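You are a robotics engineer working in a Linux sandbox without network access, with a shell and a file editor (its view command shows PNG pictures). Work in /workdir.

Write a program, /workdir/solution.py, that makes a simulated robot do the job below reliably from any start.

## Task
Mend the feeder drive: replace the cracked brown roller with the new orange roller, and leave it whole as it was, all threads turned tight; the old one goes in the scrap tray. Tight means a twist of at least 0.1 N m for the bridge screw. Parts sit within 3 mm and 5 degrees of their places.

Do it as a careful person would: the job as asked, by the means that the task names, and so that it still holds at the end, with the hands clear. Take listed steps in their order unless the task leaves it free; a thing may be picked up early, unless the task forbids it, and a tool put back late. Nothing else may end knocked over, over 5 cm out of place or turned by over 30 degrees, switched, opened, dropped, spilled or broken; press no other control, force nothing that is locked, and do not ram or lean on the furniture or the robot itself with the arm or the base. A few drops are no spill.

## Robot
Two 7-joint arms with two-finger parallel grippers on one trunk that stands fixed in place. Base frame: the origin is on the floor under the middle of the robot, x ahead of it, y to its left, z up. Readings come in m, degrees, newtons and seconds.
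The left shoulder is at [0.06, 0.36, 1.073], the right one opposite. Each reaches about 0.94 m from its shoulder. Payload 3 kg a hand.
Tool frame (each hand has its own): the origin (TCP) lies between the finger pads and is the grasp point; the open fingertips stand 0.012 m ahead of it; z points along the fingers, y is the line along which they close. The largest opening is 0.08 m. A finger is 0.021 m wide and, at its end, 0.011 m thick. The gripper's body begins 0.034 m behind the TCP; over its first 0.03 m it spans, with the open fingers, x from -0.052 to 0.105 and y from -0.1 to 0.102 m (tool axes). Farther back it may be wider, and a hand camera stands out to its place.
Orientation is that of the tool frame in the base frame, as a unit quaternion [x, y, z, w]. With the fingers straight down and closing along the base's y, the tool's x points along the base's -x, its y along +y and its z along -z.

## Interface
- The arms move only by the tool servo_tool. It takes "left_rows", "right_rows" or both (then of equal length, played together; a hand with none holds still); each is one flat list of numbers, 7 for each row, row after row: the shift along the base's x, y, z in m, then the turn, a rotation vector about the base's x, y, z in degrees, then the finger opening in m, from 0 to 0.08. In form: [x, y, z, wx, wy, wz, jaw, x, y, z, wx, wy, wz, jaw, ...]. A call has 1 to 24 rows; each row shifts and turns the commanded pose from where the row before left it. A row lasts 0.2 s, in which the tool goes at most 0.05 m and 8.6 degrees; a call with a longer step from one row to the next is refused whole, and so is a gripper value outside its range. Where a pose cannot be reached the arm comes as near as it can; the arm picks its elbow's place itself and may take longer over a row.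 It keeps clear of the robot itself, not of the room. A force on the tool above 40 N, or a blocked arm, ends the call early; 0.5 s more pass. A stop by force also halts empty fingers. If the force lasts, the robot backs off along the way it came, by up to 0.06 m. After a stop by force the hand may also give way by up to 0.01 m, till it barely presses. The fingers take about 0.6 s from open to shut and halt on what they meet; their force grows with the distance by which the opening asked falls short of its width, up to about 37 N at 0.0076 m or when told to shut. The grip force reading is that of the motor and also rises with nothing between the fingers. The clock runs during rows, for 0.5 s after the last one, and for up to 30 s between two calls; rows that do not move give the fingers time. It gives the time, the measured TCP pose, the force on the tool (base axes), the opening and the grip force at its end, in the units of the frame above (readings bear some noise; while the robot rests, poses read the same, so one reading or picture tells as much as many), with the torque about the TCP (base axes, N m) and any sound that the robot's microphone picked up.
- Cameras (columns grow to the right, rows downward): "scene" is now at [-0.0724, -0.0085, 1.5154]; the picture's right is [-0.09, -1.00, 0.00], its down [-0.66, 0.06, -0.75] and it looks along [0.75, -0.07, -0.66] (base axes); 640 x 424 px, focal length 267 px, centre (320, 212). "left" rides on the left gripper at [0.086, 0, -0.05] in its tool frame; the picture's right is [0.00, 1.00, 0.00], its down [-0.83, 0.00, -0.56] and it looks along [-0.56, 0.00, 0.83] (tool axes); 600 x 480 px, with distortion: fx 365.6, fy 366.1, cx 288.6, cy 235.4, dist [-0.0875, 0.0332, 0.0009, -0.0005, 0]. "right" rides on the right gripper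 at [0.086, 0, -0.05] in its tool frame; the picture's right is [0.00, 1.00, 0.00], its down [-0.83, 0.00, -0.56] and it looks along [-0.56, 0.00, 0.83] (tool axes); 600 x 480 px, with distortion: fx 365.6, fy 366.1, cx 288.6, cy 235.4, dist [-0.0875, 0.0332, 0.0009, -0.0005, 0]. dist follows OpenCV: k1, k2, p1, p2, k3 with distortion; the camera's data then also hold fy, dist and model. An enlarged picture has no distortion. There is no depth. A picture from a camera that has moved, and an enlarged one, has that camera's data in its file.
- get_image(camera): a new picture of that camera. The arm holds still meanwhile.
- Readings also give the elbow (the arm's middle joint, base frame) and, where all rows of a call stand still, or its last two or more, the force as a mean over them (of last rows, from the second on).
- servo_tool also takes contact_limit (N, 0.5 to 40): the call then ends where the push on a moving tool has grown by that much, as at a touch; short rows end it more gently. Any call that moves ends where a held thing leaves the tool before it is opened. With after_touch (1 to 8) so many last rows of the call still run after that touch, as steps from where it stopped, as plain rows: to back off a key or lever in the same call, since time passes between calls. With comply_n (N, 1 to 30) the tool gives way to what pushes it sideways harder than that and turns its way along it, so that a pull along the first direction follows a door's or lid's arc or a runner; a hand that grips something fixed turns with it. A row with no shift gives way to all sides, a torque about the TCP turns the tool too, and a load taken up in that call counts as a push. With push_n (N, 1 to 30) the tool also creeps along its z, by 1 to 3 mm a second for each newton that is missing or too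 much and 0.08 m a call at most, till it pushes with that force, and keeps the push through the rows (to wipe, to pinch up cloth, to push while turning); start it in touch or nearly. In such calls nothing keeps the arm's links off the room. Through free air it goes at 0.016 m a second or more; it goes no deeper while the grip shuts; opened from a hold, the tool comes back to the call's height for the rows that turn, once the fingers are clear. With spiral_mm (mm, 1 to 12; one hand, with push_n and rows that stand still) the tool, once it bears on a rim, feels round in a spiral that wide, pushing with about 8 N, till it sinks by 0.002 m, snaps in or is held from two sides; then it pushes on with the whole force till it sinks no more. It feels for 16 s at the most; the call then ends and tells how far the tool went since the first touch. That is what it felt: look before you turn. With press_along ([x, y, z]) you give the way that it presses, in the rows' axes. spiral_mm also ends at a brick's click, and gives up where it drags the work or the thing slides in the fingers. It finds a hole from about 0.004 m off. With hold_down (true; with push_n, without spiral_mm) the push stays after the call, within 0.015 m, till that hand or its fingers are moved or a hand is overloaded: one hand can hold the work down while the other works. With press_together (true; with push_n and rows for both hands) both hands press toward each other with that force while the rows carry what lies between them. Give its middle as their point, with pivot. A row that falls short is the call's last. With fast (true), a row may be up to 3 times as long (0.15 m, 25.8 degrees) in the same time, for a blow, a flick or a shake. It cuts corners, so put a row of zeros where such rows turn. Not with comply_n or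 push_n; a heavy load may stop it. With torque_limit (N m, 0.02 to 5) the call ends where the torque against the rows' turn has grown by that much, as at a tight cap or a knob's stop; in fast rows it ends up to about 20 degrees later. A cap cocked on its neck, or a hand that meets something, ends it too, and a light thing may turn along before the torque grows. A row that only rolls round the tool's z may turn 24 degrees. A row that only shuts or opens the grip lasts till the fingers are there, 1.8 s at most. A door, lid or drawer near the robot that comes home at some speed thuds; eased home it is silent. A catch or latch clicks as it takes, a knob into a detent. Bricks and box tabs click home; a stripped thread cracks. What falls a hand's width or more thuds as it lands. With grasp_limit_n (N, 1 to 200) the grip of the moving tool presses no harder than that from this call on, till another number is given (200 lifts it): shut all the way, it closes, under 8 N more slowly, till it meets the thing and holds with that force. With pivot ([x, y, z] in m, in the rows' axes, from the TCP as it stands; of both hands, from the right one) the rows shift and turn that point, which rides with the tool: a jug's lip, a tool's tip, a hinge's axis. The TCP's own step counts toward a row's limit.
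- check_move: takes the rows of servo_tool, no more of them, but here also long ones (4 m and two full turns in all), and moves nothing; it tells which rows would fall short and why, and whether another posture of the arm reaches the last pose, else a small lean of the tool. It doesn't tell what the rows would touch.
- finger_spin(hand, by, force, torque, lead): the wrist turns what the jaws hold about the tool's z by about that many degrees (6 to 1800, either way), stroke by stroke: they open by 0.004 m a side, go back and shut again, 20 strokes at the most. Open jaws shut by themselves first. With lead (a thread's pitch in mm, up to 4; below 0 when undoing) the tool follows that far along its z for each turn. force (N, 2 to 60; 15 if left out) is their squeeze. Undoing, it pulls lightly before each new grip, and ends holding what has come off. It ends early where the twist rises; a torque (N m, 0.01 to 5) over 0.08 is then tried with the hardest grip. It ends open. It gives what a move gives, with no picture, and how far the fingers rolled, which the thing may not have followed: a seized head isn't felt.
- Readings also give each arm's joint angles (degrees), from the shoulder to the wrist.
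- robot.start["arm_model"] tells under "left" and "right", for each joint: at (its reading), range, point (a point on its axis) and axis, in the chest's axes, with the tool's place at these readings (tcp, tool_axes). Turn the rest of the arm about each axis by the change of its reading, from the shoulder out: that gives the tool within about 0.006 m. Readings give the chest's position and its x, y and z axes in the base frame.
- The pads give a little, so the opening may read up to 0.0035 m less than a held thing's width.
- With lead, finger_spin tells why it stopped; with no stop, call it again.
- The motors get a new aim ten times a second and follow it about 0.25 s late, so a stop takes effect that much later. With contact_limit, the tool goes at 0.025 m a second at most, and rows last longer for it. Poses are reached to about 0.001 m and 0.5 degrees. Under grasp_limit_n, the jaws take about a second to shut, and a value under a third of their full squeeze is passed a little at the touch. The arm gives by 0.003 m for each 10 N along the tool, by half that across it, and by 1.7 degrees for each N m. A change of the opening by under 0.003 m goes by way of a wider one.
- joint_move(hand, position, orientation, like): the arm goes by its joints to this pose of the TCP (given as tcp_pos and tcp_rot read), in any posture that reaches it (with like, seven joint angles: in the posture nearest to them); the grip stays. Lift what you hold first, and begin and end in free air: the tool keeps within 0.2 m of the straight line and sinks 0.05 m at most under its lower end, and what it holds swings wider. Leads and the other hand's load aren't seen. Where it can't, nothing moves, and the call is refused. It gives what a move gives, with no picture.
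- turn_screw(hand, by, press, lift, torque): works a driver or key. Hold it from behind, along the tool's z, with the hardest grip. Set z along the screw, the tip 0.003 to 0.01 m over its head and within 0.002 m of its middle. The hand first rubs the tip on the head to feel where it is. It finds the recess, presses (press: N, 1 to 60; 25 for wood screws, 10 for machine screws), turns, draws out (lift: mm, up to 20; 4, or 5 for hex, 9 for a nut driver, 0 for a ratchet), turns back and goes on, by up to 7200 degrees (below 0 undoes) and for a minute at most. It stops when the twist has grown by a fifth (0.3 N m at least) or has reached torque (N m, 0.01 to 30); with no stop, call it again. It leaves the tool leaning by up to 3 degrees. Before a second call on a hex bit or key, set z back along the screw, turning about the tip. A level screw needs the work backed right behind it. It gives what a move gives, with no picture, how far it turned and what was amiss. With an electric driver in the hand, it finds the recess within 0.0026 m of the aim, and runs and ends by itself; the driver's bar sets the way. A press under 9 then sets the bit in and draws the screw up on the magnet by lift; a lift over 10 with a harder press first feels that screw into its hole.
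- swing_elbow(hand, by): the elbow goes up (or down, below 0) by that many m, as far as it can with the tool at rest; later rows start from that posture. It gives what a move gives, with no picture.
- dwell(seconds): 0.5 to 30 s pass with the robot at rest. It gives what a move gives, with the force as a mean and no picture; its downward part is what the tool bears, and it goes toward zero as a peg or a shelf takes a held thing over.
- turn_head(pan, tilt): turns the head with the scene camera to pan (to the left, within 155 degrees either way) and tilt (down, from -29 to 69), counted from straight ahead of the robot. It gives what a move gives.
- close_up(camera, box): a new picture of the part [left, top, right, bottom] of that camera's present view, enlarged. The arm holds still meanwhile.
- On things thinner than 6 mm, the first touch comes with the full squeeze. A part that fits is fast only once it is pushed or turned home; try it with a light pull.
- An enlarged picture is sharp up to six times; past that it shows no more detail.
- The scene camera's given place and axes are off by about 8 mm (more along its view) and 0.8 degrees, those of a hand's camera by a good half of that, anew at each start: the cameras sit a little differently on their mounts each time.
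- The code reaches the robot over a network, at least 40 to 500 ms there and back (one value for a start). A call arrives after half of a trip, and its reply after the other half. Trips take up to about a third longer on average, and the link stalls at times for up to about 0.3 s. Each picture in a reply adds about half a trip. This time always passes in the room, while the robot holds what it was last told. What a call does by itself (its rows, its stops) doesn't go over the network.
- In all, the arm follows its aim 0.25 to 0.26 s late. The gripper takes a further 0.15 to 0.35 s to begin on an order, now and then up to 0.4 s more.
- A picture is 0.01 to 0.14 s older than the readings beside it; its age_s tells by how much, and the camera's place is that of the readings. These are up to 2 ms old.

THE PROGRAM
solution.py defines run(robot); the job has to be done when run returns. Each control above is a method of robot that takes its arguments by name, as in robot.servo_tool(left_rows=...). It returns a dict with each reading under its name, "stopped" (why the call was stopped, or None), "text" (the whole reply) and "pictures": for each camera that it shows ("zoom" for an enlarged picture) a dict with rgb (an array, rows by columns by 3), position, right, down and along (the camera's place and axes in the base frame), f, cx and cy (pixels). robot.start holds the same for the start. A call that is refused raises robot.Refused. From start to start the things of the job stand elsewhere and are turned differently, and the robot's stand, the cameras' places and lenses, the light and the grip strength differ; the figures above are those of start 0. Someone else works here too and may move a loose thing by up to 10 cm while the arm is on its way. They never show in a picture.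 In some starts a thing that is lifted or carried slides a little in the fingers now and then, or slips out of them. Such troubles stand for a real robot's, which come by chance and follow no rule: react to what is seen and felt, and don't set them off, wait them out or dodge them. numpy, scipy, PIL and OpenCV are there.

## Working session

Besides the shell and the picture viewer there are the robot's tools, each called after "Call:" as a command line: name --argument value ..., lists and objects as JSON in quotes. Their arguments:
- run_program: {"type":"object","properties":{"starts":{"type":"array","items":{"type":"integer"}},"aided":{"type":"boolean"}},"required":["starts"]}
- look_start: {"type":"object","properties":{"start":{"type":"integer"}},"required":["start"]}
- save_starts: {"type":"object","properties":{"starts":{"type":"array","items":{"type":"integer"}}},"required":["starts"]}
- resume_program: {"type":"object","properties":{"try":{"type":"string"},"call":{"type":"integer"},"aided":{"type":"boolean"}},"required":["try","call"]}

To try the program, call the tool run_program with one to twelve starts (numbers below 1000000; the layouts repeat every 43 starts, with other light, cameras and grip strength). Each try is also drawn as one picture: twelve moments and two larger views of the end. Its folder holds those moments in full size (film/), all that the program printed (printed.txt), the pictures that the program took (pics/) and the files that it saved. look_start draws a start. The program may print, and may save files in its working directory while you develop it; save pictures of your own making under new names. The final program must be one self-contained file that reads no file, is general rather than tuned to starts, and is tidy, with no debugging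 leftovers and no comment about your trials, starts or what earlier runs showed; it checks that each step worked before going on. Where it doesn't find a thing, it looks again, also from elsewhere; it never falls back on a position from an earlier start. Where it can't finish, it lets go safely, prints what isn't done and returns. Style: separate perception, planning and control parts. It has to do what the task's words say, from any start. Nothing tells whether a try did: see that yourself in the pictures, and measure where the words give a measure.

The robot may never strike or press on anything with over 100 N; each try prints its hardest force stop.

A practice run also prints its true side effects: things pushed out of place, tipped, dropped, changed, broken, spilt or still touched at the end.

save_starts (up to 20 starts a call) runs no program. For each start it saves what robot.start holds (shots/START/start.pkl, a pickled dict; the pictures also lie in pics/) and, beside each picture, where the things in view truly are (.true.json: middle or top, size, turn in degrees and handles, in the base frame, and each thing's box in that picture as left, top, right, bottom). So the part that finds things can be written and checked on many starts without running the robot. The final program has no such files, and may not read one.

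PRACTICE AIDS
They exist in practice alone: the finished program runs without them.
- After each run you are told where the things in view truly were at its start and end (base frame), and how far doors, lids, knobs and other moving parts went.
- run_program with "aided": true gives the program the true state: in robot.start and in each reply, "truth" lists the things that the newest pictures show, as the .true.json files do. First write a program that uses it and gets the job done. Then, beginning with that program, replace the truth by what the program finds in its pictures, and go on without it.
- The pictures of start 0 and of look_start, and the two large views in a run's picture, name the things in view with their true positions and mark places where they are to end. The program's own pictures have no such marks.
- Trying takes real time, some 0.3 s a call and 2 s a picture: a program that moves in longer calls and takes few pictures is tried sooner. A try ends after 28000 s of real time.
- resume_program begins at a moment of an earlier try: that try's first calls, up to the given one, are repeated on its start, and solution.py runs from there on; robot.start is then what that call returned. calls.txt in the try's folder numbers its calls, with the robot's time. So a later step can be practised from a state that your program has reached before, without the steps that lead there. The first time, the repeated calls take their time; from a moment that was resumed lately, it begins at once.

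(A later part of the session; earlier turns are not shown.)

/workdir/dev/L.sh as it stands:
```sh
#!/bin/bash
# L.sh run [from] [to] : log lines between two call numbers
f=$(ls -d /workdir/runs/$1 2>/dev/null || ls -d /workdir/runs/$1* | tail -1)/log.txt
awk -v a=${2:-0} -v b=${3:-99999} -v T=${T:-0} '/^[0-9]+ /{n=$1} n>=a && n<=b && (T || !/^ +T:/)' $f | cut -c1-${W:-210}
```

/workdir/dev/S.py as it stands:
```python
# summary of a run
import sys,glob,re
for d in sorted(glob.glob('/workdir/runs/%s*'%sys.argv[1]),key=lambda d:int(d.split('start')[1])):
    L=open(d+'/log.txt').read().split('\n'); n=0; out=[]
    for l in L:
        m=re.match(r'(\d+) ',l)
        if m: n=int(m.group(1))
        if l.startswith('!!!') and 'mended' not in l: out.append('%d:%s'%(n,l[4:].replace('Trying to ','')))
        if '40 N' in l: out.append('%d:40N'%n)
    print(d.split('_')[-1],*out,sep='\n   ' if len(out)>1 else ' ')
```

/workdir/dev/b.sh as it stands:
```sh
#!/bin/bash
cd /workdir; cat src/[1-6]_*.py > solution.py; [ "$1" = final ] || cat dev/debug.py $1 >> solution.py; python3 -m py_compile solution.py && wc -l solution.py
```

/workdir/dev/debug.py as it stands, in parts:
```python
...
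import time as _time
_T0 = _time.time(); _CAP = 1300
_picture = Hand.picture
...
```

```bash
cd /workdir; grep ===== runs/076_start36/log.txt; W=170 dev/L.sh 076_start36 255 375 | grep -v '^      \(fit\|search\)' | head -150
```

```text
===== 0 look over the bench
===== 15 bring the drive within reach
===== 39 take out the first screw
===== 91 take out the second screw
===== 143 take off the bridge
===== 154 take off the spacer
===== 166 take off the cracked roller
===== 177 put the cracked roller in the scrap tray
===== 195 put on the new roller
===== 236 put on the spacer
===== 250 put on the bridge
===== 356 put in the first screw
===== 428 put in the second screw
===== 500 tighten the screws
===== 566 put the screwdriver back
255 r pick_up.grab.grip t507 [ 691.2 -247.3  759.7] y-54/0.6 F [0.8, -0.4, 0.9] Mz -0.01 g 0.0157 j17,44,-7 
256 r pick_up.grab.feel t508 [ 690.7 -247.8  772.8] y-54/0.5 F [-0.3, -0.9, -1.1] Mz 0.03 g 0.0157 j17,42,-7 
257 r put_on.sight_drive.travel t513 [701.  -57.  835.7] y-54/0.8 F [0.2, -0.3, -1.3] Mz 0.01 g 0.0156 j31,45,-7 
258 get_image right put_on.sight_drive
259 r put_on.move t515 [699.1 -56.8 818.1] y-54/0.8 F [0.8, -0.6, -1.1] Mz 0.02 g 0.0156 j31,47,-7 
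260 r put_on.move t516 [700.6 -56.8 817.6] y-54/0.6 F [-0.3, 0.0, -1.9] Mz 0.0 g 0.0156 j31,47,-7 
261 r put_on.feel t518 [700.  -55.4 810.7] y-54/0.5 F [-0.2, 0.4, 0.3] Mz 0.02 g 0.0156 j31,48,-7 stopped in row 6 (right hand): touch
262 r put_on.feel t519 [700.8 -57.2 819.3] y-54/0.7 F [0.9, 0.3, -0.9] Mz 0.01 g 0.0156 j31,47,-7 
263 r put_on.move t520 [700.7 -55.3 816.8] y-54/0.4 F [-0.4, 0.1, -1.9] Mz 0.0 g 0.0156 j31,47,-6 
264 r put_on.move t521 [701.2 -56.8 817.4] y-54/0.8 F [0.1, -0.1, -1.7] Mz -0.02 g 0.0156 j31,47,-7 
265 r put_on.feel t522 [702.1 -55.9 811.2] y-54/0.4 F [-1.5, -0.6, 0.6] Mz 0.01 g 0.0156 j31,48,-6 stopped in row 6 (right hand): touch
266 r put_on.feel t524 [701.8 -56.2 817.7] y-54/0.5 F [-0.3, 0.5, -1.0] Mz 0.01 g 0.0156 j31,47,-7 
267 r put_on.move t525 [701.2 -58.9 818.8] y-54/0.4 F [-0.4, 1.4, -1.1] Mz 0.0 g 0.0156 j31,47,-6 
268 r put_on.move t526 [701.6 -57.1 817.5] y-54/0.7 F [-1.5, 0.6, 1.4] Mz 0.05 g 0.0156 j31,47,-7 
269 r put_on.feel t527 [702.1 -56.5 811.7] y-54/0.8 F [-1.3, 1.6, -1.5] Mz 0.03 g 0.0156 j31,48,-7 stopped in row 4 (right hand): touch
270 r put_on.feel t528 [700.7 -57.2 816.7] y-54/0.8 F [0.0, 0.9, -1.3] Mz -0.01 g 0.0156 j31,47,-7 
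271 r put_on.move t529 [699.1 -54.3 818.5] y-54/0.5 F [-0.4, -0.6, -1.1] Mz 0.01 g 0.0156 j31,47,-6 
272 r put_on.move t530 [699.1 -54.3 818.4] y-54/0.5 F [-0.7, -1.0, -1.5] Mz 0.0 g 0.0156 j31,47,-6 
273 r put_on.feel t532 [700.6 -55.8 810.9] y-54/0.5 F [1.2, -1.0, -0.5] Mz -0.01 g 0.0156 j31,48,-6 stopped in row 6 (right hand): touch
274 r put_on.feel t533 [700.4 -54.8 818. ] y-54/0.5 F [-0.2, 0.1, -1.8] Mz 0.01 g 0.0156 j31,47,-6 
275 r put_on.move t534 [700.6 -57.7 819. ] y-54/0.3 F [0.4, 2.0, 0.5] Mz -0.03 g 0.0156 j31,47,-6 
276 r put_on.move t535 [698.9 -57.4 817.7] y-54/0.7 F [2.2, 1.2, 0.3] Mz -0.01 g 0.0156 j31,47,-7 
277 r put_on.feel t536 [699.8 -56.3 811. ] y-54/0.5 F [-0.4, -0.5, 0.0] Mz 0.03 g 0.0156 j31,48,-7 stopped in row 6 (right hand): touch
278 r put_on.feel t538 [700.  -57.  816.7] y-54/0.5 F [0.3, -0.4, -2.8] Mz -0.03 g 0.0156 j31,47,-7 
279 r put_on.move t539 [702.6 -56.4 819.9] y-54/0.8 F [-0.6, -0.2, 0.0] Mz 0.01 g 0.0156 j31,47,-7 
280 r put_on.move t539 [702.1 -56.  818.8] y-54/0.6 F [-0.5, 0.0, -1.6] Mz 0.0 g 0.0156 j31,47,-7 
281 r put_on.feel t540 [701.7 -55.8 818.3] y-54/0.6 F [-0.4, -0.7, -1.8] Mz 0.01 g 0.0156 j31,47,-7 stopped in row 2 (right hand): touch
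282 r put_on.feel t541 [700.7 -55.5 817.3] y-54/0.6 F [-0.2, -0.2, -0.4] Mz 0.01 g 0.0156 j31,47,-7 
283 r put_on.move t542 [701.6 -56.4 819. ] y-53/0.4 F [-3.1, 3.2, -0.1] Mz -0.01 g 0.0156 j31,47,-6 
284 r put_on.move t543 [703.9 -61.9 819.1] y-54/0.7 F [0.3, -0.6, 1.0] Mz 0.02 g 0.0156 j31,47,-7 
285 r put_on.move t544 [703.7 -58.1 818.4] y-54/0.6 F [-0.6, -0.5, 5.3] Mz 0.01 g 0.0156 j30,47,-7 
286 r put_on.feel t545 [703.8 -58.5 818.3] y-54/0.3 F [-1.5, -0.3, 1.9] Mz 0.01 g 0.0156 j30,47,-7 stopped in row 3 (right hand): touch
287 r put_on.feel t546 [703.8 -58.3 818.3] y-54/0.3 F [0.4, -0.7, 0.2] Mz -0.04 g 0.0156 j30,47,-7 
288 r put_on.move t547 [699.2 -55.9 818.1] y-54/0.4 F [-0.4, 0.3, -1.4] Mz -0.01 g 0.0156 j31,47,-6 
289 r put_on.move t548 [699.  -56.6 817.3] y-54/0.8 F [0.8, -0.3, -0.7] Mz 0.01 g 0.0156 j31,47,-7 
290 r put_on.feel t550 [699.7 -56.9 811.6] y-54/0.5 F [0.3, 0.3, -0.3] Mz -0.01 g 0.0156 j31,48,-6 stopped in row 6 (right hand): touch
291 r put_on.feel t551 [699.8 -55.8 815.3] y-54/0.5 F [0.4, -0.7, -1.7] Mz 0.03 g 0.0156 j31,47,-7 
292 r put_on.move t552 [699.8 -54.3 819.8] y-54/0.5 F [-1.1, 0.0, -1.5] Mz 0.0 g 0.0156 j31,47,-7 
293 r put_on.move t553 [701.7 -55.5 819.2] y-54/0.5 F [0.7, -0.3, -1.1] Mz -0.02 g 0.0156 j31,47,-7 
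294 r put_on.feel t554 [702.8 -53.4 818.5] y-54/0.5 F [-0.9, -0.6, -0.3] Mz 0.0 g 0.0156 j31,47,-7 stopped in row 3 (right hand): touch
295 r put_on.feel t555 [702.8 -53.4 818.5] y-54/0.5 F [0.6, -0.7, -0.2] Mz 0.0 g 0.0156 j31,47,-7 
296 r put_on.move t556 [699.4 -58.9 817.9] y-54/0.2 F [1.3, 3.9, 0.8] Mz -0.04 g 0.0156 j31,47,-6 
297 r put_on.move t557 [699.5 -58.9 818.1] y-54/0.6 F [0.0, 3.7, 1.0] Mz 0.0 g 0.0156 j31,47,-7 
298 r put_on.feel t558 [699.6 -56.6 817.3] y-54/0.4 F [0.4, 0.4, -1.7] Mz -0.03 g 0.0156 j31,47,-7 stopped in row 4 (right hand): touch
299 r put_on.feel t559 [699.6 -56.6 817.3] y-54/0.4 F [-0.7, -0.6, -1.6] Mz 0.0 g 0.0156 j31,47,-7 
300 r put_on.move t560 [704.3 -57.2 818.5] y-54/0.4 F [0.2, 0.7, -0.7] Mz 0.02 g 0.0156 j30,47,-7 
301 r put_on.move t561 [703.7 -56.8 818.2] y-53/0.8 F [-0.2, -0.2, -0.3] Mz 0.03 g 0.0156 j31,47,-7 
302 r put_on.feel t562 [704.2 -57.  818.1] y-54/0.6 F [-0.6, 0.1, 0.2] Mz -0.02 g 0.0156 j31,47,-7 stopped in row 3 (right hand): touch
303 r put_on.feel t563 [704.2 -56.8 818.1] y-54/0.6 F [-0.8, -0.5, 0.2] Mz -0.01 g 0.0156 j31,47,-7 
304 r put_on.move t564 [698.1 -53.4 820.7] y-54/0.7 F [-0.5, 0.1, -1.3] Mz 0.01 g 0.0156 j31,47,-7 
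305 r put_on.move t565 [698.5 -53.5 820.5] y-54/0.4 F [0.5, 0.8, 3.0] Mz 0.02 g 0.0156 j31,47,-6 
306 r put_on.move t566 [698.6 -53.6 818.8] y-54/0.6 F [-3.0, 0.6, 7.4] Mz 0.02 g 0.0156 j31,47,-7 
307 r put_on.feel t567 [699.8 -52.5 818.4] y-54/0.7 F [-0.5, 0.0, 1.0] Mz -0.03 g 0.0156 j31,47,-7 stopped in row 4 (right hand): touch
308 r put_on.feel t568 [699.8 -52.4 818.4] y-54/0.8 F [-0.3, -0.5, 0.3] Mz 0.0 g 0.0156 j31,47,-7 
309 r put_on.move t569 [698.4 -56.9 819. ] y-54/0.5 F [0.7, 1.3, 0.4] Mz 0.02 g 0.0156 j31,46,-6 
310 r put_on.move t570 [698.7 -57.  819. ] y-53/0.6 F [-0.1, -1.8, 1.6] Mz -0.01 g 0.0156 j31,46,-7 
311 r put_on.feel t571 [699.2 -56.9 818.7] y-53/0.5 F [-0.7, 0.3, 2.2] Mz 0.03 g 0.0156 j31,46,-7 stopped in row 3 (right hand): touch
312 r put_on.feel t572 [699.2 -56.9 818.7] y-53/0.5 F [-0.3, 0.6, -0.1] Mz -0.01 g 0.0156 j31,46,-7 
313 r put_on.move t573 [700.8 -58.2 818.8] y-54/0.5 F [-4.6, 3.7, 1.0] Mz 0.08 g 0.0156 j30,47,-6 
314 r put_on.move t574 [702.1 -57.2 819.2] y-54/0.4 F [-8.5, 6.4, 3.4] Mz 0.11 g 0.0156 j30,47,-6 
315 r put_on.move t575 [707.5 -63.6 819.3] y-54/1.0 F [0.1, -0.5, 4.6] Mz -0.01 g 0.0156 j30,47,-7 
316 r put_on.move t576 [704.1 -60.7 820. ] y-54/0.5 F [0.7, -0.4, 5.4] Mz -0.03 g 0.0156 j31,47,-7 
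317 r put_on.feel t577 [704.2 -60.8 820. ] y-54/0.4 F [0.4, 0.2, 0.6] Mz 0.0 g 0.0156 j30,47,-7 stopped in row 3 (right hand): touch
318 r put_on.feel t578 [704.3 -60.7 820. ] y-54/0.5 F [-0.5, 0.3, 3.3] Mz 0.0 g 0.0156 j30,47,-7 
319 r put_on.move t579 [700.2 -54.7 814. ] y-54/0.8 F [-0.3, -0.7, -1.8] Mz -0.01 g 0.0156 j31,48,-7 
320 r put_on.move t580 [701.2 -55.  816.3] y-54/0.9 F [-3.7, -3.3, -3.3] Mz 0.05 g 0.0156 j31,48,-7 
321 r put_on.move t581 [703.7 -53.5 819.5] y-54/0.4 F [0.4, -0.1, -1.7] Mz 0.0 g 0.0156 j31,47,-7 
322 r put_on.move t582 [702.6 -54.6 818.9] y-54/0.6 F [-0.1, -1.1, -2.6] Mz -0.03 g 0.0156 j31,48,-6 
323 r put_on.feel t583 [702.7 -54.6 818.4] y-54/0.4 F [-0.5, -0.9, 1.0] Mz 0.02 g 0.0156 j30,48,-6 stopped in row 3 (right hand): touch
324 r put_on.feel t584 [702.7 -54.6 818.4] y-54/0.4 F [-0.2, 0.3, 0.4] Mz -0.02 g 0.0156 j30,48,-6 
325 r put_on.move t585 [697.6 -55.2 819.3] y-54/0.7 F [1.7, -1.4, -1.3] Mz -0.06 g 0.0156 j31,47,-7 
326 r put_on.move t586 [697.5 -55.3 819.3] y-54/0.6 F [1.7, -1.3, 1.3] Mz -0.07 g 0.0156 j31,47,-7 
327 r put_on.feel t587 [697.5 -55.1 819.3] y-54/0.7 F [0.1, -0.4, 1.0] Mz -0.03 g 0.0156 j31,47,-7 stopped in row 3 (right hand): touch
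328 r put_on.feel t588 [697.6 -55.1 819.3] y-54/0.7 F [-0.2, -0.1, 1.5] Mz -0.03 g 0.0156 j31,47,-7 
329 r put_on.move t589 [700.1 -56.9 816.8] y-54/0.4 F [0.0, 4.6, 0.9] Mz -0.07 g 0.0156 j30,47,-6 
330 r put_on.move t590 [700.6 -58.3 817.9] y-54/0.4 F [-0.2, 6.1, 1.9] Mz -0.1 g 0.0156 j31,47,-6 
331 r put_on.feel t591 [700.8 -61.8 818.7] y-54/0.5 F [-0.1, -0.1, 1.6] Mz 0.0 g 0.0156 j30,46,-7 stopped in row 3 (right hand): touch
332 r put_on.feel t592 [700.9 -61.7 818.7] y-54/0.5 F [0.4, -1.0, -0.1] Mz 0.04 g 0.0156 j30,46,-7 
333 r put_on.move t592 [705.4 -60.5 818.5] y-54/0.5 F [0.0, -1.2, 2.1] Mz -0.02 g 0.0156 j30,47,-7 
334 r put_on.move t593 [704.  -58.  818.8] y-54/0.4 F [0.6, 0.2, 3.1] Mz -0.05 g 0.0156 j31,47,-7 
335 r put_on.feel t594 [702.8 -56.3 817.8] y-54/0.5 F [-1.0, -0.2, 1.9] Mz -0.03 g 0.0156 j31,47,-7 stopped in row 3 (right hand): touch
336 r put_on.feel t595 [702.9 -56.3 817.8] y-54/0.5 F [-0.9, 0.4, 0.8] Mz 0.02 g 0.0156 j31,47,-7 
!!! Trying to put on the bridge: the bridge doesn't go on its pin
337 l recover.withdraw.grip t596 [ 449.   450.6 1081.5] y0/0.3 F [0.8, 0.0, 0.5] Mz -0.01 g 0.0465 j-9,-27,-3 
338 r recover.withdraw t598 [703.6 -57.  868. ] y-54/0.6 F [0.5, 0.0, -1.2] Mz 0.01 g 0.0156 j31,42,-7 
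339 r withdraw.lay_down.travel t604 [ 707.1 -230.1  787.3] y-24/0.2 F [0.3, 0.1, -1.0] Mz 0.02 g 0.0156 j13,42,-2 
340 r withdraw.lay_down.feel t606 [ 708.4 -230.4  763.9] y-24/0.2 F [-0.2, -0.6, -0.6] Mz 0.0 g 0.0156 j13,46,-2 stopped in row 8 (right hand): touch
341 r withdraw.lay_down.grip t607 [ 708.1 -231.6  763.7] y-24/0.2 F [0.0, 0.1, 0.9] Mz 0.0 g 0.0305 j13,46,-2 
342 r withdraw.lay_down.move t609 [ 706.9 -232.   803.3] y-24/0.2 F [-0.1, 0.3, 0.5] Mz -0.02 g 0.0305 j13,41,-2 
343 r find.close_in.travel t610 [ 703.1 -231.6  812.4] y-24/0.1 F [0.1, 0.8, -0.3] Mz 0.04 g 0.0402 j14,39,-2 
344 get_image right grab.find.close_in
345 r pick_up.grab.travel t613 [ 706.1 -229.5  787.6] y-24/0.3 F [0.1, -0.6, 0.1] Mz -0.01 g 0.0402 j13,42,-2 
346 r pick_up.grab.feel t615 [ 705.9 -230.7  763.2] y-24/0.3 F [0.8, -0.5, -0.2] Mz 0.03 g 0.0402 j13,45,-2 
347 r pick_up.grab.grip t616 [ 705.8 -230.7  763.3] y-24/0.3 F [0.1, -0.5, 0.1] Mz -0.05 g 0.0152 j13,45,-2 
348 r pick_up.grab.feel t618 [ 705.9 -229.8  775.3] y-24/0.3 F [0.2, -0.5, -2.7] Mz 0.05 g 0.0152 j13,44,-2 
349 r put_on.sight_drive.travel t622 [698.7 -56.  838.7] y-54/0.5 F [0.0, 0.7, -1.3] Mz 0.01 g 0.0152 j31,44,-7 
350 get_image right put_on.sight_drive
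351 r put_on.move t624 [699.7 -52.9 821.6] y-54/0.5 F [1.0, 0.2, -1.2] Mz -0.01 g 0.0152 j31,46,-6 
352 r put_on.move t625 [700.2 -55.4 822.9] y-54/0.9 F [-0.1, 0.6, -1.5] Mz -0.02 g 0.0152 j31,46,-7 
353 r put_on.move t626 [698.8 -54.6 819.6] y-54/0.2 F [-0.7, 0.5, -1.6] Mz -0.01 g 0.0152 j31,46,-7 
354 r put_on.feel t628 [699.6 -55.2 812. ] y-54/0.3 F [-1.1, 0.2, 0.6] Mz -0.09 g 0.0152 j31,47,-7 stopped in row 6 (right hand): touch
355 r put_on.grip t629 [699.5 -55.2 811.9] y-54/0.3 F [-0.3, -0.8, 0.0] Mz 0.0 g 0.0302 j31,47,-7 
356 r put_on.move t631 [698.9 -54.6 852.4] y-54/0.3 F [0.6, -0.9, 0.1] Mz -0.01 g 0.0302 j31,43,-7 
===== 356 put in the first screw
357 r find.close_in.travel t637 [ 778.1 -125.4  807.2] y105/0.1 F [0.4, -1.0, -0.3] Mz 0.01 g 0.0293 j6,59,19 
358 r find.close_in.travel t638 [ 778.1 -125.4  807.3] y105/0.1 F [-0.3, 0.0, 0.9] Mz -0.03 g 0.0293 j6,59,19 
359 close_up right grab.find.close_in
360 r pick_up.grab.travel t640 [ 780.2 -126.7  780.8] y105/0.1 F [-0.3, -0.1, 0.7] Mz -0.03 g 0.0293 j6,62,18 
361 r pick_up.grab.feel t642 [ 781.2 -128.2  756.2] y105/0.1 F [-1.1, -0.7, -0.6] Mz -0.02 g 0.0293 j6,65,18 
362 r pick_up.grab.grip t643 [ 781.2 -128.4  756.1] y105/0.2 F [0.1, -0.1, -0.2] Mz -0.02 g 0.0092 j6,65,18 
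363 r pick_up.grab.feel t645 [ 780.8 -127.4  768.9] y105/0.2 F [0.3, 0.1, -0.7] Mz -0.02 g 0.0092 j6,64,18 
364 r put_on.sight_drive.travel t650 [655.6 -99.3 828.8] y-38/0.4 F [1.7, 1.0, 0.4] Mz -0.02 g 0.0092 j30,37,-7 
365 r put_on.sight_drive.travel t652 [640.8 -96.7 818. ] y-54/0.4 F [0.6, 0.5, -0.1] Mz 0.01 g 0.0092 j33,36,-9 
366 get_image right put_in.put_on.sight_drive
367 r put_in.put_on.move t654 [643.5 -96.6 810.7] y-54/0.3 F [-0.3, -0.6, -0.7] Mz 0.02 g 0.0092 j33,37,-9 
368 r put_in.put_on.move t655 [643.5 -96.6 810.8] y-54/0.3 F [-0.3, -0.1, -0.2] Mz -0.01 g 0.0092 j33,37,-9 
369 r put_in.put_on.feel t656 [644.3 -97.8 808.7] y-54/0.3 F [0.4, 0.4, -0.6] Mz -0.04 g 0.0092 j33,38,-9 stopped in row 2 (right hand): touch
370 r put_in.put_on.feel t656 [643.6 -95.6 810.5] y-54/0.3 F [-1.0, 0.2, 0.2] Mz 0.02 g 0.0092 j33,38,-9 
371 r put_in.put_on.move t658 [644.8 -96.4 808.5] y-54/0.3 F [-0.9, 0.4, -0.1] Mz -0.01 g 0.0092 j33,38,-9 
372 r put_in.put_on.move t658 [643.  -97.3 810.7] y-53/0.5 F [0.3, -0.5, 0.8] Mz -0.02 g 0.0092 j33,38,-9 
373 r put_in.put_on.feel t660 [642.8 -96.2 805.2] y-54/0.3 F [0.5, 0.5, 0.6] Mz 0.01 g 0.0092 j33,38,-9 stopped in row 4 (right hand): touch
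374 r put_in.put_on.feel t661 [643.1 -98.  808.1] y-53/0.3 F [-0.1, 0.1, -0.3] Mz -0.02 g 0.0092 j33,38,-9 
375 r put_in.put_on.move t662 [644.5 -96.5 810.2] y-54/0.2 F [0.0, -0.2, 0.5] Mz -0.01 g 0.0092 j33,38,-9 
```

```bash
cd /workdir; ls runs | sed 's/.*start//' | sort -n | uniq | tr '\n' ' '; nproc; sed -i 's/_CAP = 1300/_CAP = 1900/' dev/debug.py; cp -r src dev/src_077; dev/b.sh
```

```text
0 1 2 3 4 5 6 7 8 9 10 11 12 13 14 15 16 17 18 19 20 21 22 23 24 25 26 27 28 29 30 31 32 33 34 35 36 37 38 39 40 41 42 43 44 45 46 47 48 49 50 51 52 53 54 55 56 58 59 61 2
2279 solution.py
```

Call:
run_program --starts '[81,84,69,87,93,99,62,75]'

```text
start 81: the program ran to its end; ended at 916 s after 470 calls; force stops 0; side effects: none; picture: runs/077_start81/film.png
truly, at the start (base frame, m): feeder drive base middle [0.741, -0.086, 0.767], turned -103.0 degrees; tape sprocket middle [0.746, -0.064, 0.772], turned -103.0 degrees; new orange roller middle [0.678, -0.371, 0.749], turned 84.0 degrees; brass spacer middle [0.736, -0.108, 0.781], turned -103.0 degrees; steel bridge middle [0.741, -0.086, 0.797], turned -103.0 degrees; bridge screw middle [0.757, -0.018, 0.789], turned -103.0 degrees; bridge screw middle [0.725, -0.154, 0.789], turned -103.0 degrees; cracked brown roller middle [0.736, -0.108, 0.768], turned -103.0 degrees; scrap top [0.85, 0.2, 0.744], turned -90.0 degrees; cross screwdriver middle [0.832, -0.355, 0.846], turned -107.0 degrees; scrap tray middle [0.85, 0.2, 0.755], turned -90.0 degrees
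truly, at the end (base frame, m): feeder drive base middle [0.738, -0.088, 0.767], turned -105.0 degrees; tape sprocket middle [0.744, -0.067, 0.772], turned -105.0 degrees; new orange roller middle [0.733, -0.11, 0.768], turned 120.0 degrees; brass spacer middle [0.733, -0.11, 0.781], turned -126.0 degrees; steel bridge middle [0.739, -0.089, 0.797], turned -105.0 degrees; bridge screw middle [0.756, -0.02, 0.789], turned -96.0 degrees; bridge screw middle [0.721, -0.156, 0.789], turned -154.0 degrees; cracked brown roller middle [0.859, 0.197, 0.753], turned 166.0 degrees; scrap top [0.851, 0.2, 0.744], turned -90.0 degrees
The feeder drive is mended.
real 1227 s, calls 470

start 84: the program ran to its end; ended at 790 s after 423 calls; force stops 1, the hardest at 40 N; side effects: none; picture: runs/077_start84/film.png
truly, at the start (base frame, m): feeder drive base middle [0.712, -0.099, 0.767], turned -74.0 degrees; tape sprocket middle [0.706, -0.078, 0.772], turned -74.0 degrees; new orange roller middle [0.575, -0.055, 0.749], turned -16.0 degrees; brass spacer middle [0.719, -0.121, 0.781], turned -74.0 degrees; steel bridge middle [0.712, -0.099, 0.797], turned -74.0 degrees; bridge screw middle [0.693, -0.032, 0.789], turned -74.0 degrees; bridge screw middle [0.731, -0.167, 0.789], turned -74.0 degrees; cracked brown roller middle [0.719, -0.121, 0.768], turned -74.0 degrees; scrap top [0.8, 0.25, 0.744], turned -90.0 degrees; cross screwdriver middle [0.782, -0.305, 0.846], turned -107.0 degrees; scrap tray middle [0.8, 0.25, 0.755], turned -90.0 degrees
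truly, at the end (base frame, m): feeder drive base middle [0.711, -0.1, 0.767], turned -77.0 degrees; tape sprocket middle [0.706, -0.078, 0.772], turned -77.0 degrees; new orange roller middle [0.717, -0.121, 0.768], turned 51.0 degrees; brass spacer middle [0.716, -0.121, 0.781], turned -98.0 degrees; steel bridge middle [0.711, -0.099, 0.797], turned -77.0 degrees; bridge screw middle [0.695, -0.032, 0.789], turned -96.0 degrees; bridge screw middle [0.728, -0.168, 0.789], turned -118.0 degrees; cracked brown roller middle [0.806, 0.244, 0.753], turned -76.0 degrees; scrap top [0.8, 0.25, 0.744], turned -90.0 degrees; cross screwdriver middle [0.778, -0.305, 0.846], turned -72.0 degrees
The feeder drive is mended.
real 1122 s, calls 423

start 69: the program ran to its end; ended at 1273 s after 555 calls; force stops 2, the hardest at 40 N; side effects: none; picture: runs/077_start69/film.png
truly, at the start (base frame, m): feeder drive base middle [0.769, 0.087, 0.767], turned -115.0 degrees; tape sprocket middle [0.778, 0.108, 0.772], turned -115.0 degrees; new orange roller middle [0.735, -0.314, 0.749], turned -60.0 degrees; brass spacer middle [0.759, 0.067, 0.781], turned -115.0 degrees; steel bridge middle [0.769, 0.087, 0.797], turned -115.0 degrees; bridge screw middle [0.798, 0.151, 0.789], turned -115.0 degrees; bridge screw middle [0.74, 0.024, 0.789], turned -115.0 degrees; cracked brown roller middle [0.759, 0.067, 0.768], turned -115.0 degrees; scrap top [0.85, 0.3, 0.744], turned -90.0 degrees; cross screwdriver middle [0.832, -0.255, 0.846], turned -107.0 degrees
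truly, at the end (base frame, m): feeder drive base middle [0.766, 0.085, 0.767], turned -115.0 degrees; tape sprocket middle [0.776, 0.106, 0.772], turned -114.0 degrees; new orange roller middle [0.757, 0.065, 0.768], turned -80.0 degrees; brass spacer middle [0.756, 0.065, 0.781], turned -150.0 degrees; steel bridge middle [0.766, 0.086, 0.797], turned -115.0 degrees; bridge screw middle [0.795, 0.149, 0.789], turned -131.0 degrees; bridge screw middle [0.737, 0.022, 0.789], turned 140.0 degrees; cracked brown roller middle [0.857, 0.297, 0.753], turned -174.0 degrees; scrap top [0.85, 0.3, 0.744], turned -90.0 degrees
Trying to take off the bridge: something is in the way of the bridge
Trying to put in the first screw: it doesn't take its thread
Trying to put in the second screw: the fingers missed the screw
The feeder drive is mended.
real 1697 s, calls 555

start 87: the program ran to its end; ended at 961 s after 480 calls; force stops 0; side effects: none; picture: runs/077_start87/film.png
truly, at the start (base frame, m): feeder drive base middle [0.73, -0.023, 0.767], turned -139.0 degrees; tape sprocket middle [0.747, -0.008, 0.772], turned -139.0 degrees; new orange roller middle [0.701, -0.25, 0.749], turned -16.0 degrees; brass spacer middle [0.713, -0.038, 0.781], turned -139.0 degrees; steel bridge middle [0.73, -0.023, 0.797], turned -139.0 degrees; bridge screw middle [0.782, 0.023, 0.789], turned -139.0 degrees; bridge screw middle [0.677, -0.069, 0.789], turned -139.0 degrees; cracked brown roller middle [0.713, -0.038, 0.768], turned -139.0 degrees; scrap top [0.85, 0.3, 0.744], turned -90.0 degrees; cross screwdriver middle [0.832, -0.255, 0.846], turned -107.0 degrees
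truly, at the end (base frame, m): feeder drive base middle [0.728, -0.026, 0.767], turned -137.0 degrees; tape sprocket middle [0.744, -0.011, 0.772], turned -137.0 degrees; new orange roller middle [0.711, -0.041, 0.768], turned 17.0 degrees; steel bridge middle [0.728, -0.025, 0.797], turned -137.0 degrees; bridge screw middle [0.779, 0.021, 0.789], turned 151.0 degrees; bridge screw middle [0.676, -0.074, 0.789], turned -3.0 degrees; cracked brown roller middle [0.855, 0.296, 0.753], turned 162.0 degrees; scrap top [0.85, 0.3, 0.744], turned -90.0 degrees
Trying to put in the first screw: the screw slipped out of the fingers
The feeder drive is mended.
real 1367 s, calls 480

start 93: the program ran to its end; ended at 808 s after 430 calls; force stops 1, the hardest at 40 N; side effects: none; picture: runs/077_start93/film.png
truly, at the start (base frame, m): feeder drive base middle [0.677, -0.026, 0.767], turned -68.0 degrees; tape sprocket middle [0.668, -0.005, 0.772], turned -68.0 degrees; new orange roller middle [0.685, -0.271, 0.749], turned -131.0 degrees; brass spacer middle [0.685, -0.047, 0.781], turned -68.0 degrees; steel bridge middle [0.677, -0.026, 0.797], turned -68.0 degrees; bridge screw middle [0.651, 0.039, 0.789], turned -68.0 degrees; bridge screw middle [0.703, -0.091, 0.789], turned -68.0 degrees; cracked brown roller middle [0.685, -0.047, 0.768], turned -68.0 degrees; scrap top [0.8, 0.25, 0.744], turned -90.0 degrees; cross screwdriver middle [0.782, -0.306, 0.846], turned -107.0 degrees; scrap tray middle [0.8, 0.25, 0.755], turned -90.0 degrees; leaflet middle [1.01, 0.076, 0.873], turned -92.0 degrees
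truly, at the end (base frame, m): feeder drive base middle [0.673, -0.024, 0.767], turned -69.0 degrees; tape sprocket middle [0.665, -0.004, 0.772], turned -69.0 degrees; new orange roller middle [0.681, -0.045, 0.768], turned -60.0 degrees; brass spacer middle [0.681, -0.045, 0.781], turned -59.0 degrees; steel bridge middle [0.673, -0.024, 0.797], turned -70.0 degrees; bridge screw middle [0.698, -0.09, 0.789], turned -88.0 degrees; cracked brown roller middle [0.803, 0.249, 0.753], turned -112.0 degrees; scrap top [0.801, 0.25, 0.744], turned -90.0 degrees; cross screwdriver middle [0.776, -0.306, 0.846], turned -43.0 degrees
The feeder drive is mended.
real 1092 s, calls 430

start 99: the program ran to its end; ended at 1106 s after 494 calls; force stops 2, the hardest at 40 N; side effects: none; picture: runs/077_start99/film.png
truly, at the start (base frame, m): feeder drive base middle [0.7, -0.016, 0.767], turned -73.0 degrees; tape sprocket middle [0.693, 0.005, 0.772], turned -73.0 degrees; new orange roller middle [0.673, -0.285, 0.749], turned -115.0 degrees; brass spacer middle [0.706, -0.038, 0.781], turned -73.0 degrees; steel bridge middle [0.7, -0.016, 0.797], turned -73.0 degrees; bridge screw middle [0.68, 0.051, 0.789], turned -73.0 degrees; bridge screw middle [0.72, -0.083, 0.789], turned -73.0 degrees; cracked brown roller middle [0.706, -0.038, 0.768], turned -73.0 degrees; scrap top [0.8, 0.25, 0.744], turned -90.0 degrees; cross screwdriver middle [0.782, -0.305, 0.846], turned -107.0 degrees; scrap tray middle [0.8, 0.25, 0.755], turned -90.0 degrees
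truly, at the end (base frame, m): feeder drive base middle [0.701, -0.018, 0.767], turned -73.0 degrees; tape sprocket middle [0.695, 0.004, 0.772], turned -73.0 degrees; new orange roller middle [0.707, -0.039, 0.768], turned -48.0 degrees; brass spacer middle [0.707, -0.039, 0.781], turned -71.0 degrees; steel bridge middle [0.701, -0.018, 0.797], turned -74.0 degrees; bridge screw middle [0.721, -0.085, 0.789], turned -116.0 degrees; cracked brown roller middle [0.803, 0.25, 0.753], turned -134.0 degrees; scrap top [0.8, 0.25, 0.744], turned -90.0 degrees; cross screwdriver middle [0.777, -0.306, 0.846], turned -69.0 degrees
Trying to put in the second screw: the right hand was stopped on its way
The feeder drive is mended.
real 1515 s, calls 494

start 62: the program ran to its end; ended at 832 s after 413 calls; force stops 0; side effects: none; picture: runs/077_start62/film.png
truly, at the start (base frame, m): feeder drive base middle [0.67, -0.07, 0.767], turned -85.0 degrees; tape sprocket middle [0.669, -0.048, 0.772], turned -85.0 degrees; new orange roller middle [0.601, -0.255, 0.749], turned -103.0 degrees; steel bridge middle [0.67, -0.07, 0.797], turned -85.0 degrees; bridge screw middle [0.664, -0.001, 0.789], turned -85.0 degrees; bridge screw middle [0.676, -0.14, 0.789], turned -85.0 degrees; cracked brown roller middle [0.672, -0.093, 0.768], turned -85.0 degrees; scrap top [0.8, 0.25, 0.744], turned -90.0 degrees; cross screwdriver middle [0.782, -0.306, 0.846], turned -107.0 degrees; scrap tray middle [0.8, 0.25, 0.755], turned -90.0 degrees
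truly, at the end (base frame, m): feeder drive base middle [0.669, -0.07, 0.767], turned -86.0 degrees; tape sprocket middle [0.667, -0.047, 0.772], turned -86.0 degrees; new orange roller middle [0.671, -0.092, 0.768], turned -49.0 degrees; brass spacer middle [0.671, -0.092, 0.781], turned -96.0 degrees; steel bridge middle [0.67, -0.069, 0.797], turned -86.0 degrees; bridge screw middle [0.674, -0.14, 0.789], turned -110.0 degrees; cracked brown roller middle [0.804, 0.249, 0.753], turned -80.0 degrees; scrap top [0.801, 0.249, 0.744], turned -90.0 degrees; cross screwdriver middle [0.779, -0.309, 0.846], turned -96.0 degrees
The feeder drive is mended.
real 1094 s, calls 413

start 75: the program ran to its end; ended at 897 s after 403 calls; force stops 0; side effects: none; picture: runs/077_start75/film.png
truly, at the start (base frame, m): feeder drive base middle [0.691, -0.185, 0.767], turned -88.0 degrees; tape sprocket middle [0.69, -0.163, 0.772], turned -88.0 degrees; new orange roller middle [0.829, -0.28, 0.749], turned 60.0 degrees; brass spacer middle [0.692, -0.208, 0.781], turned -88.0 degrees; steel bridge middle [0.691, -0.185, 0.797], turned -88.0 degrees; bridge screw middle [0.689, -0.115, 0.789], turned -88.0 degrees; bridge screw middle [0.693, -0.255, 0.789], turned -88.0 degrees; cracked brown roller middle [0.692, -0.208, 0.768], turned -88.0 degrees; scrap top [0.8, 0.15, 0.744], turned -90.0 degrees; cross screwdriver middle [0.782, -0.405, 0.846], turned -107.0 degrees; scrap tray middle [0.8, 0.15, 0.755], turned -90.0 degrees
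truly, at the end (base frame, m): feeder drive base middle [0.688, -0.184, 0.767], turned -88.0 degrees; tape sprocket middle [0.687, -0.162, 0.772], turned -88.0 degrees; new orange roller middle [0.689, -0.207, 0.768], turned 96.0 degrees; brass spacer middle [0.689, -0.207, 0.781], turned -104.0 degrees; steel bridge middle [0.688, -0.184, 0.797], turned -89.0 degrees; bridge screw middle [0.685, -0.115, 0.789], turned -131.0 degrees; bridge screw middle [0.69, -0.254, 0.789], turned -128.0 degrees; cracked brown roller middle [0.803, 0.151, 0.753], turned -90.0 degrees; scrap top [0.8, 0.15, 0.744], turned -90.0 degrees; cross screwdriver middle [0.778, -0.405, 0.846], turned -84.0 degrees
The feeder drive is mended.
real 1190 s, calls 403
```

```bash
cd /workdir; python3 dev/S.py 077; cat dev/G.sh; for s in 81 84 69 87 93 99 62 75; do echo == $s; dev/G.sh 077_start$s 2>&1 | cut -c1-200 | head -12; done
```

```text
start62
start69
   82:40N
   151:take off the bridge: something is in the way of the bridge
   355:put in the first screw: it doesn't take its thread
   445:40N
   449:put in the second screw: the fingers missed the screw
start75
start81
start84 212:40N
start87 242:put in the first screw: the screw slipped out of the fingers
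start93 60:40N
start99
   345:40N
   345:put in the second screw: the right hand was stopped on its way
   404:40N
#!/bin/bash
# G.sh run : the tightening, in short
T=1 W=3000 /workdir/dev/L.sh $1 | python3 -c "
import sys,re
last=None; out=''
for l in sys.stdin:
    l=l.rstrip()
    if l.strip().startswith('T:'):
        s=re.findall(r'screwb \[(\S+), (\S+), (\S+)\] (\S+)/',l)
        if s and last and 'tighten' in last: out+=' ['+' '.join('%s:%s'%(x[2][1:],x[3][:-2]) for x in s)+']'
    else:
        m=re.match(r'(\d+) r (\S+) t\d+ \[ *(\S+) +(\S+) +(\S+) *\] y(\S+)/\S+ F \[(.*)\] Mz (\S+) g (\S+)(.*)',l)
        if m:
            if m.group(2).endswith('tighten'): out+=' y%s z%s M%s%s'%(m.group(6),m.group(5)[1:],m.group(8),'!' if m.group(10).strip() else '')
            elif 'measure_tip.feel' in m.group(2): out+='\n'+m.group(1)+' L'+m.group(5)+':'
            last=m.group(2) if m.group(2).endswith('tighten') else None
        elif l.startswith('!!!'): out+='\n'+l
print(out)"
== 81

408 L919.1: y130 z72.1 M-0.01! y37 z72.2 M0.01! y31 z71.8 M-0.01! y25 z71.8 M0.32! y28 z71.8 M0.01!
424 L919.6: y130 z73.3 M-0.05! y95 z72.6 M0.0! y89 z72.4 M0.18! y84 z72.3 M0.36! y86 z72.3 M-0.02!
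440 L919.:
!!! The feeder drive is mended.
== 84

373 L919.3: y130 z73.4 M0.04! y77 z73.3 M-0.02! y71 z73.6 M0.03! y66 z73.6 M0.27! y60 z73.6 M0.35! y62 z73.6 M-0.05!
390 L920.8: y130 z74.1 M0.02! y93 z73.5 M0.0! y88 z73.6 M0.23! y82 z73.6 M0.35! y84 z73.6 M0.02!
407 L919.4:
!!! The feeder drive is mended.
== 69

!!! Trying to take off the bridge: something is in the way of the bridge
!!! Trying to put in the first screw: it doesn't take its thread
!!! Trying to put in the second screw: the fingers missed the screw
490 L919.3: y130 z73.1 M-0.03! y60 z72.8 M0.03! y55 z72.8 M0.27! y49 z72.8 M0.37! y51 z72.8 M-0.06!
506 L919.3: y130 z74.1 M0.03! y65 z71.7 M0.0! y60 z72.3 M0.13! y54 z72.3 M0.27! y48 z72.3 M0.34! y50 z72.3 M0.0!
523 L919.2:
!!! The feeder drive is mended.
== 87

!!! Trying to put in the first screw: the screw slipped out of the fingers
406 L919.5: y130 z73.8 M-0.01! y101 z73.7 M-0.01! y95 z73.3 M0.19! y90 z71.8 M0.36! y92 z73.8 M0.01!
422 L918.5: y130 z74.2 M0.0! y76 z73.5 M0.0! y69 z73.5 M0.04! y64 z73.4 M0.35! y66 z73.4 M-0.02!
438 L919.9:
!!! The feeder drive is mended.
== 93

377 L916.8: y130 z72. M-0.01! y102 z70.4 M-0.01! y96 z70.4 M0.04! y91 z69.8 M0.33! y93 z69.8 M0.0!
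395 L916.1: y130 z71.2 M0.0! y109 z71.1 M-0.02! y104 z70.5 M0.21! y98 z70.5 M0.29! y100 z70.5 M-0.01!
414 L916.8:
!!! The feeder drive is mended.
== 99

!!! Trying to put in the second screw: the right hand was stopped on its way
394 L919.7: y131 z74.4 M0.03! y114 z73.3 M-0.04! y108 z72.7 M0.01! y102 z72.7 M-0.02! y97 z72.6 M0.02! y90 z72.6 M0.04! y84 z73.3 M-0.01! y79 z73.3 M-0.01! y72 z73.3 M-0.05! y66 z73.2 M-0.02! y60 z73.
418 L918.9: y130 z74.8 M-0.01! y20 z71.7 M0.01! y14 z73.8 M0.02! y8 z73.7 M0.0! y2 z73.7 M-0.02! y-4 z73.7 M-0.02! y-10 z73.7 M0.0! y-16 z72.3 M0.01! y-22 z72.2 M0.02! y-28 z71.4 M-0.03! y-34 z72.3 M0
444 L921.9: y130 z76.2 M0.01! y85 z76.1 M0.01! y79 z76.1 M0.23! y73 z76.1 M0.22! y68 z76.1 M0.36! y70 z76.1 M-0.03!
461 L921.7: y130 z76.6 M-0.04! y110 z75.8 M0.0! y104 z75.8 M0.15! y98 z74.8 M0.33! y101 z74.8 M-0.02!
478 L922.:
!!! The feeder drive is mended.
== 62

365 L920.2: y130 z75.5 M0.0! y80 z72.3 M0.02! y74 z72.3 M0.02! y68 z72.6 M0.34! y71 z72.6 M-0.03!
381 L920.4: y130 z75.2 M-0.03! y100 z74.2 M0.01! y94 z72.7 M0.01! y89 z72.7 M0.28! y91 z72.6 M0.08!
397 L920.:
!!! The feeder drive is mended.
== 75

355 L919.4: y130 z73.2 M0.0! y62 z71.5 M0.02! y56 z71.5 M0.17! y50 z71.5 M0.31! y52 z71.5 M0.01!
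371 L918.1: y130 z73.7 M0.02! y64 z72.4 M0.0! y59 z71.6 M0.21! y53 z71.6 M0.23! y47 z71.5 M0.37! y49 z71.5 M0.03!
388 L919.2:
!!! The feeder drive is mended.
```

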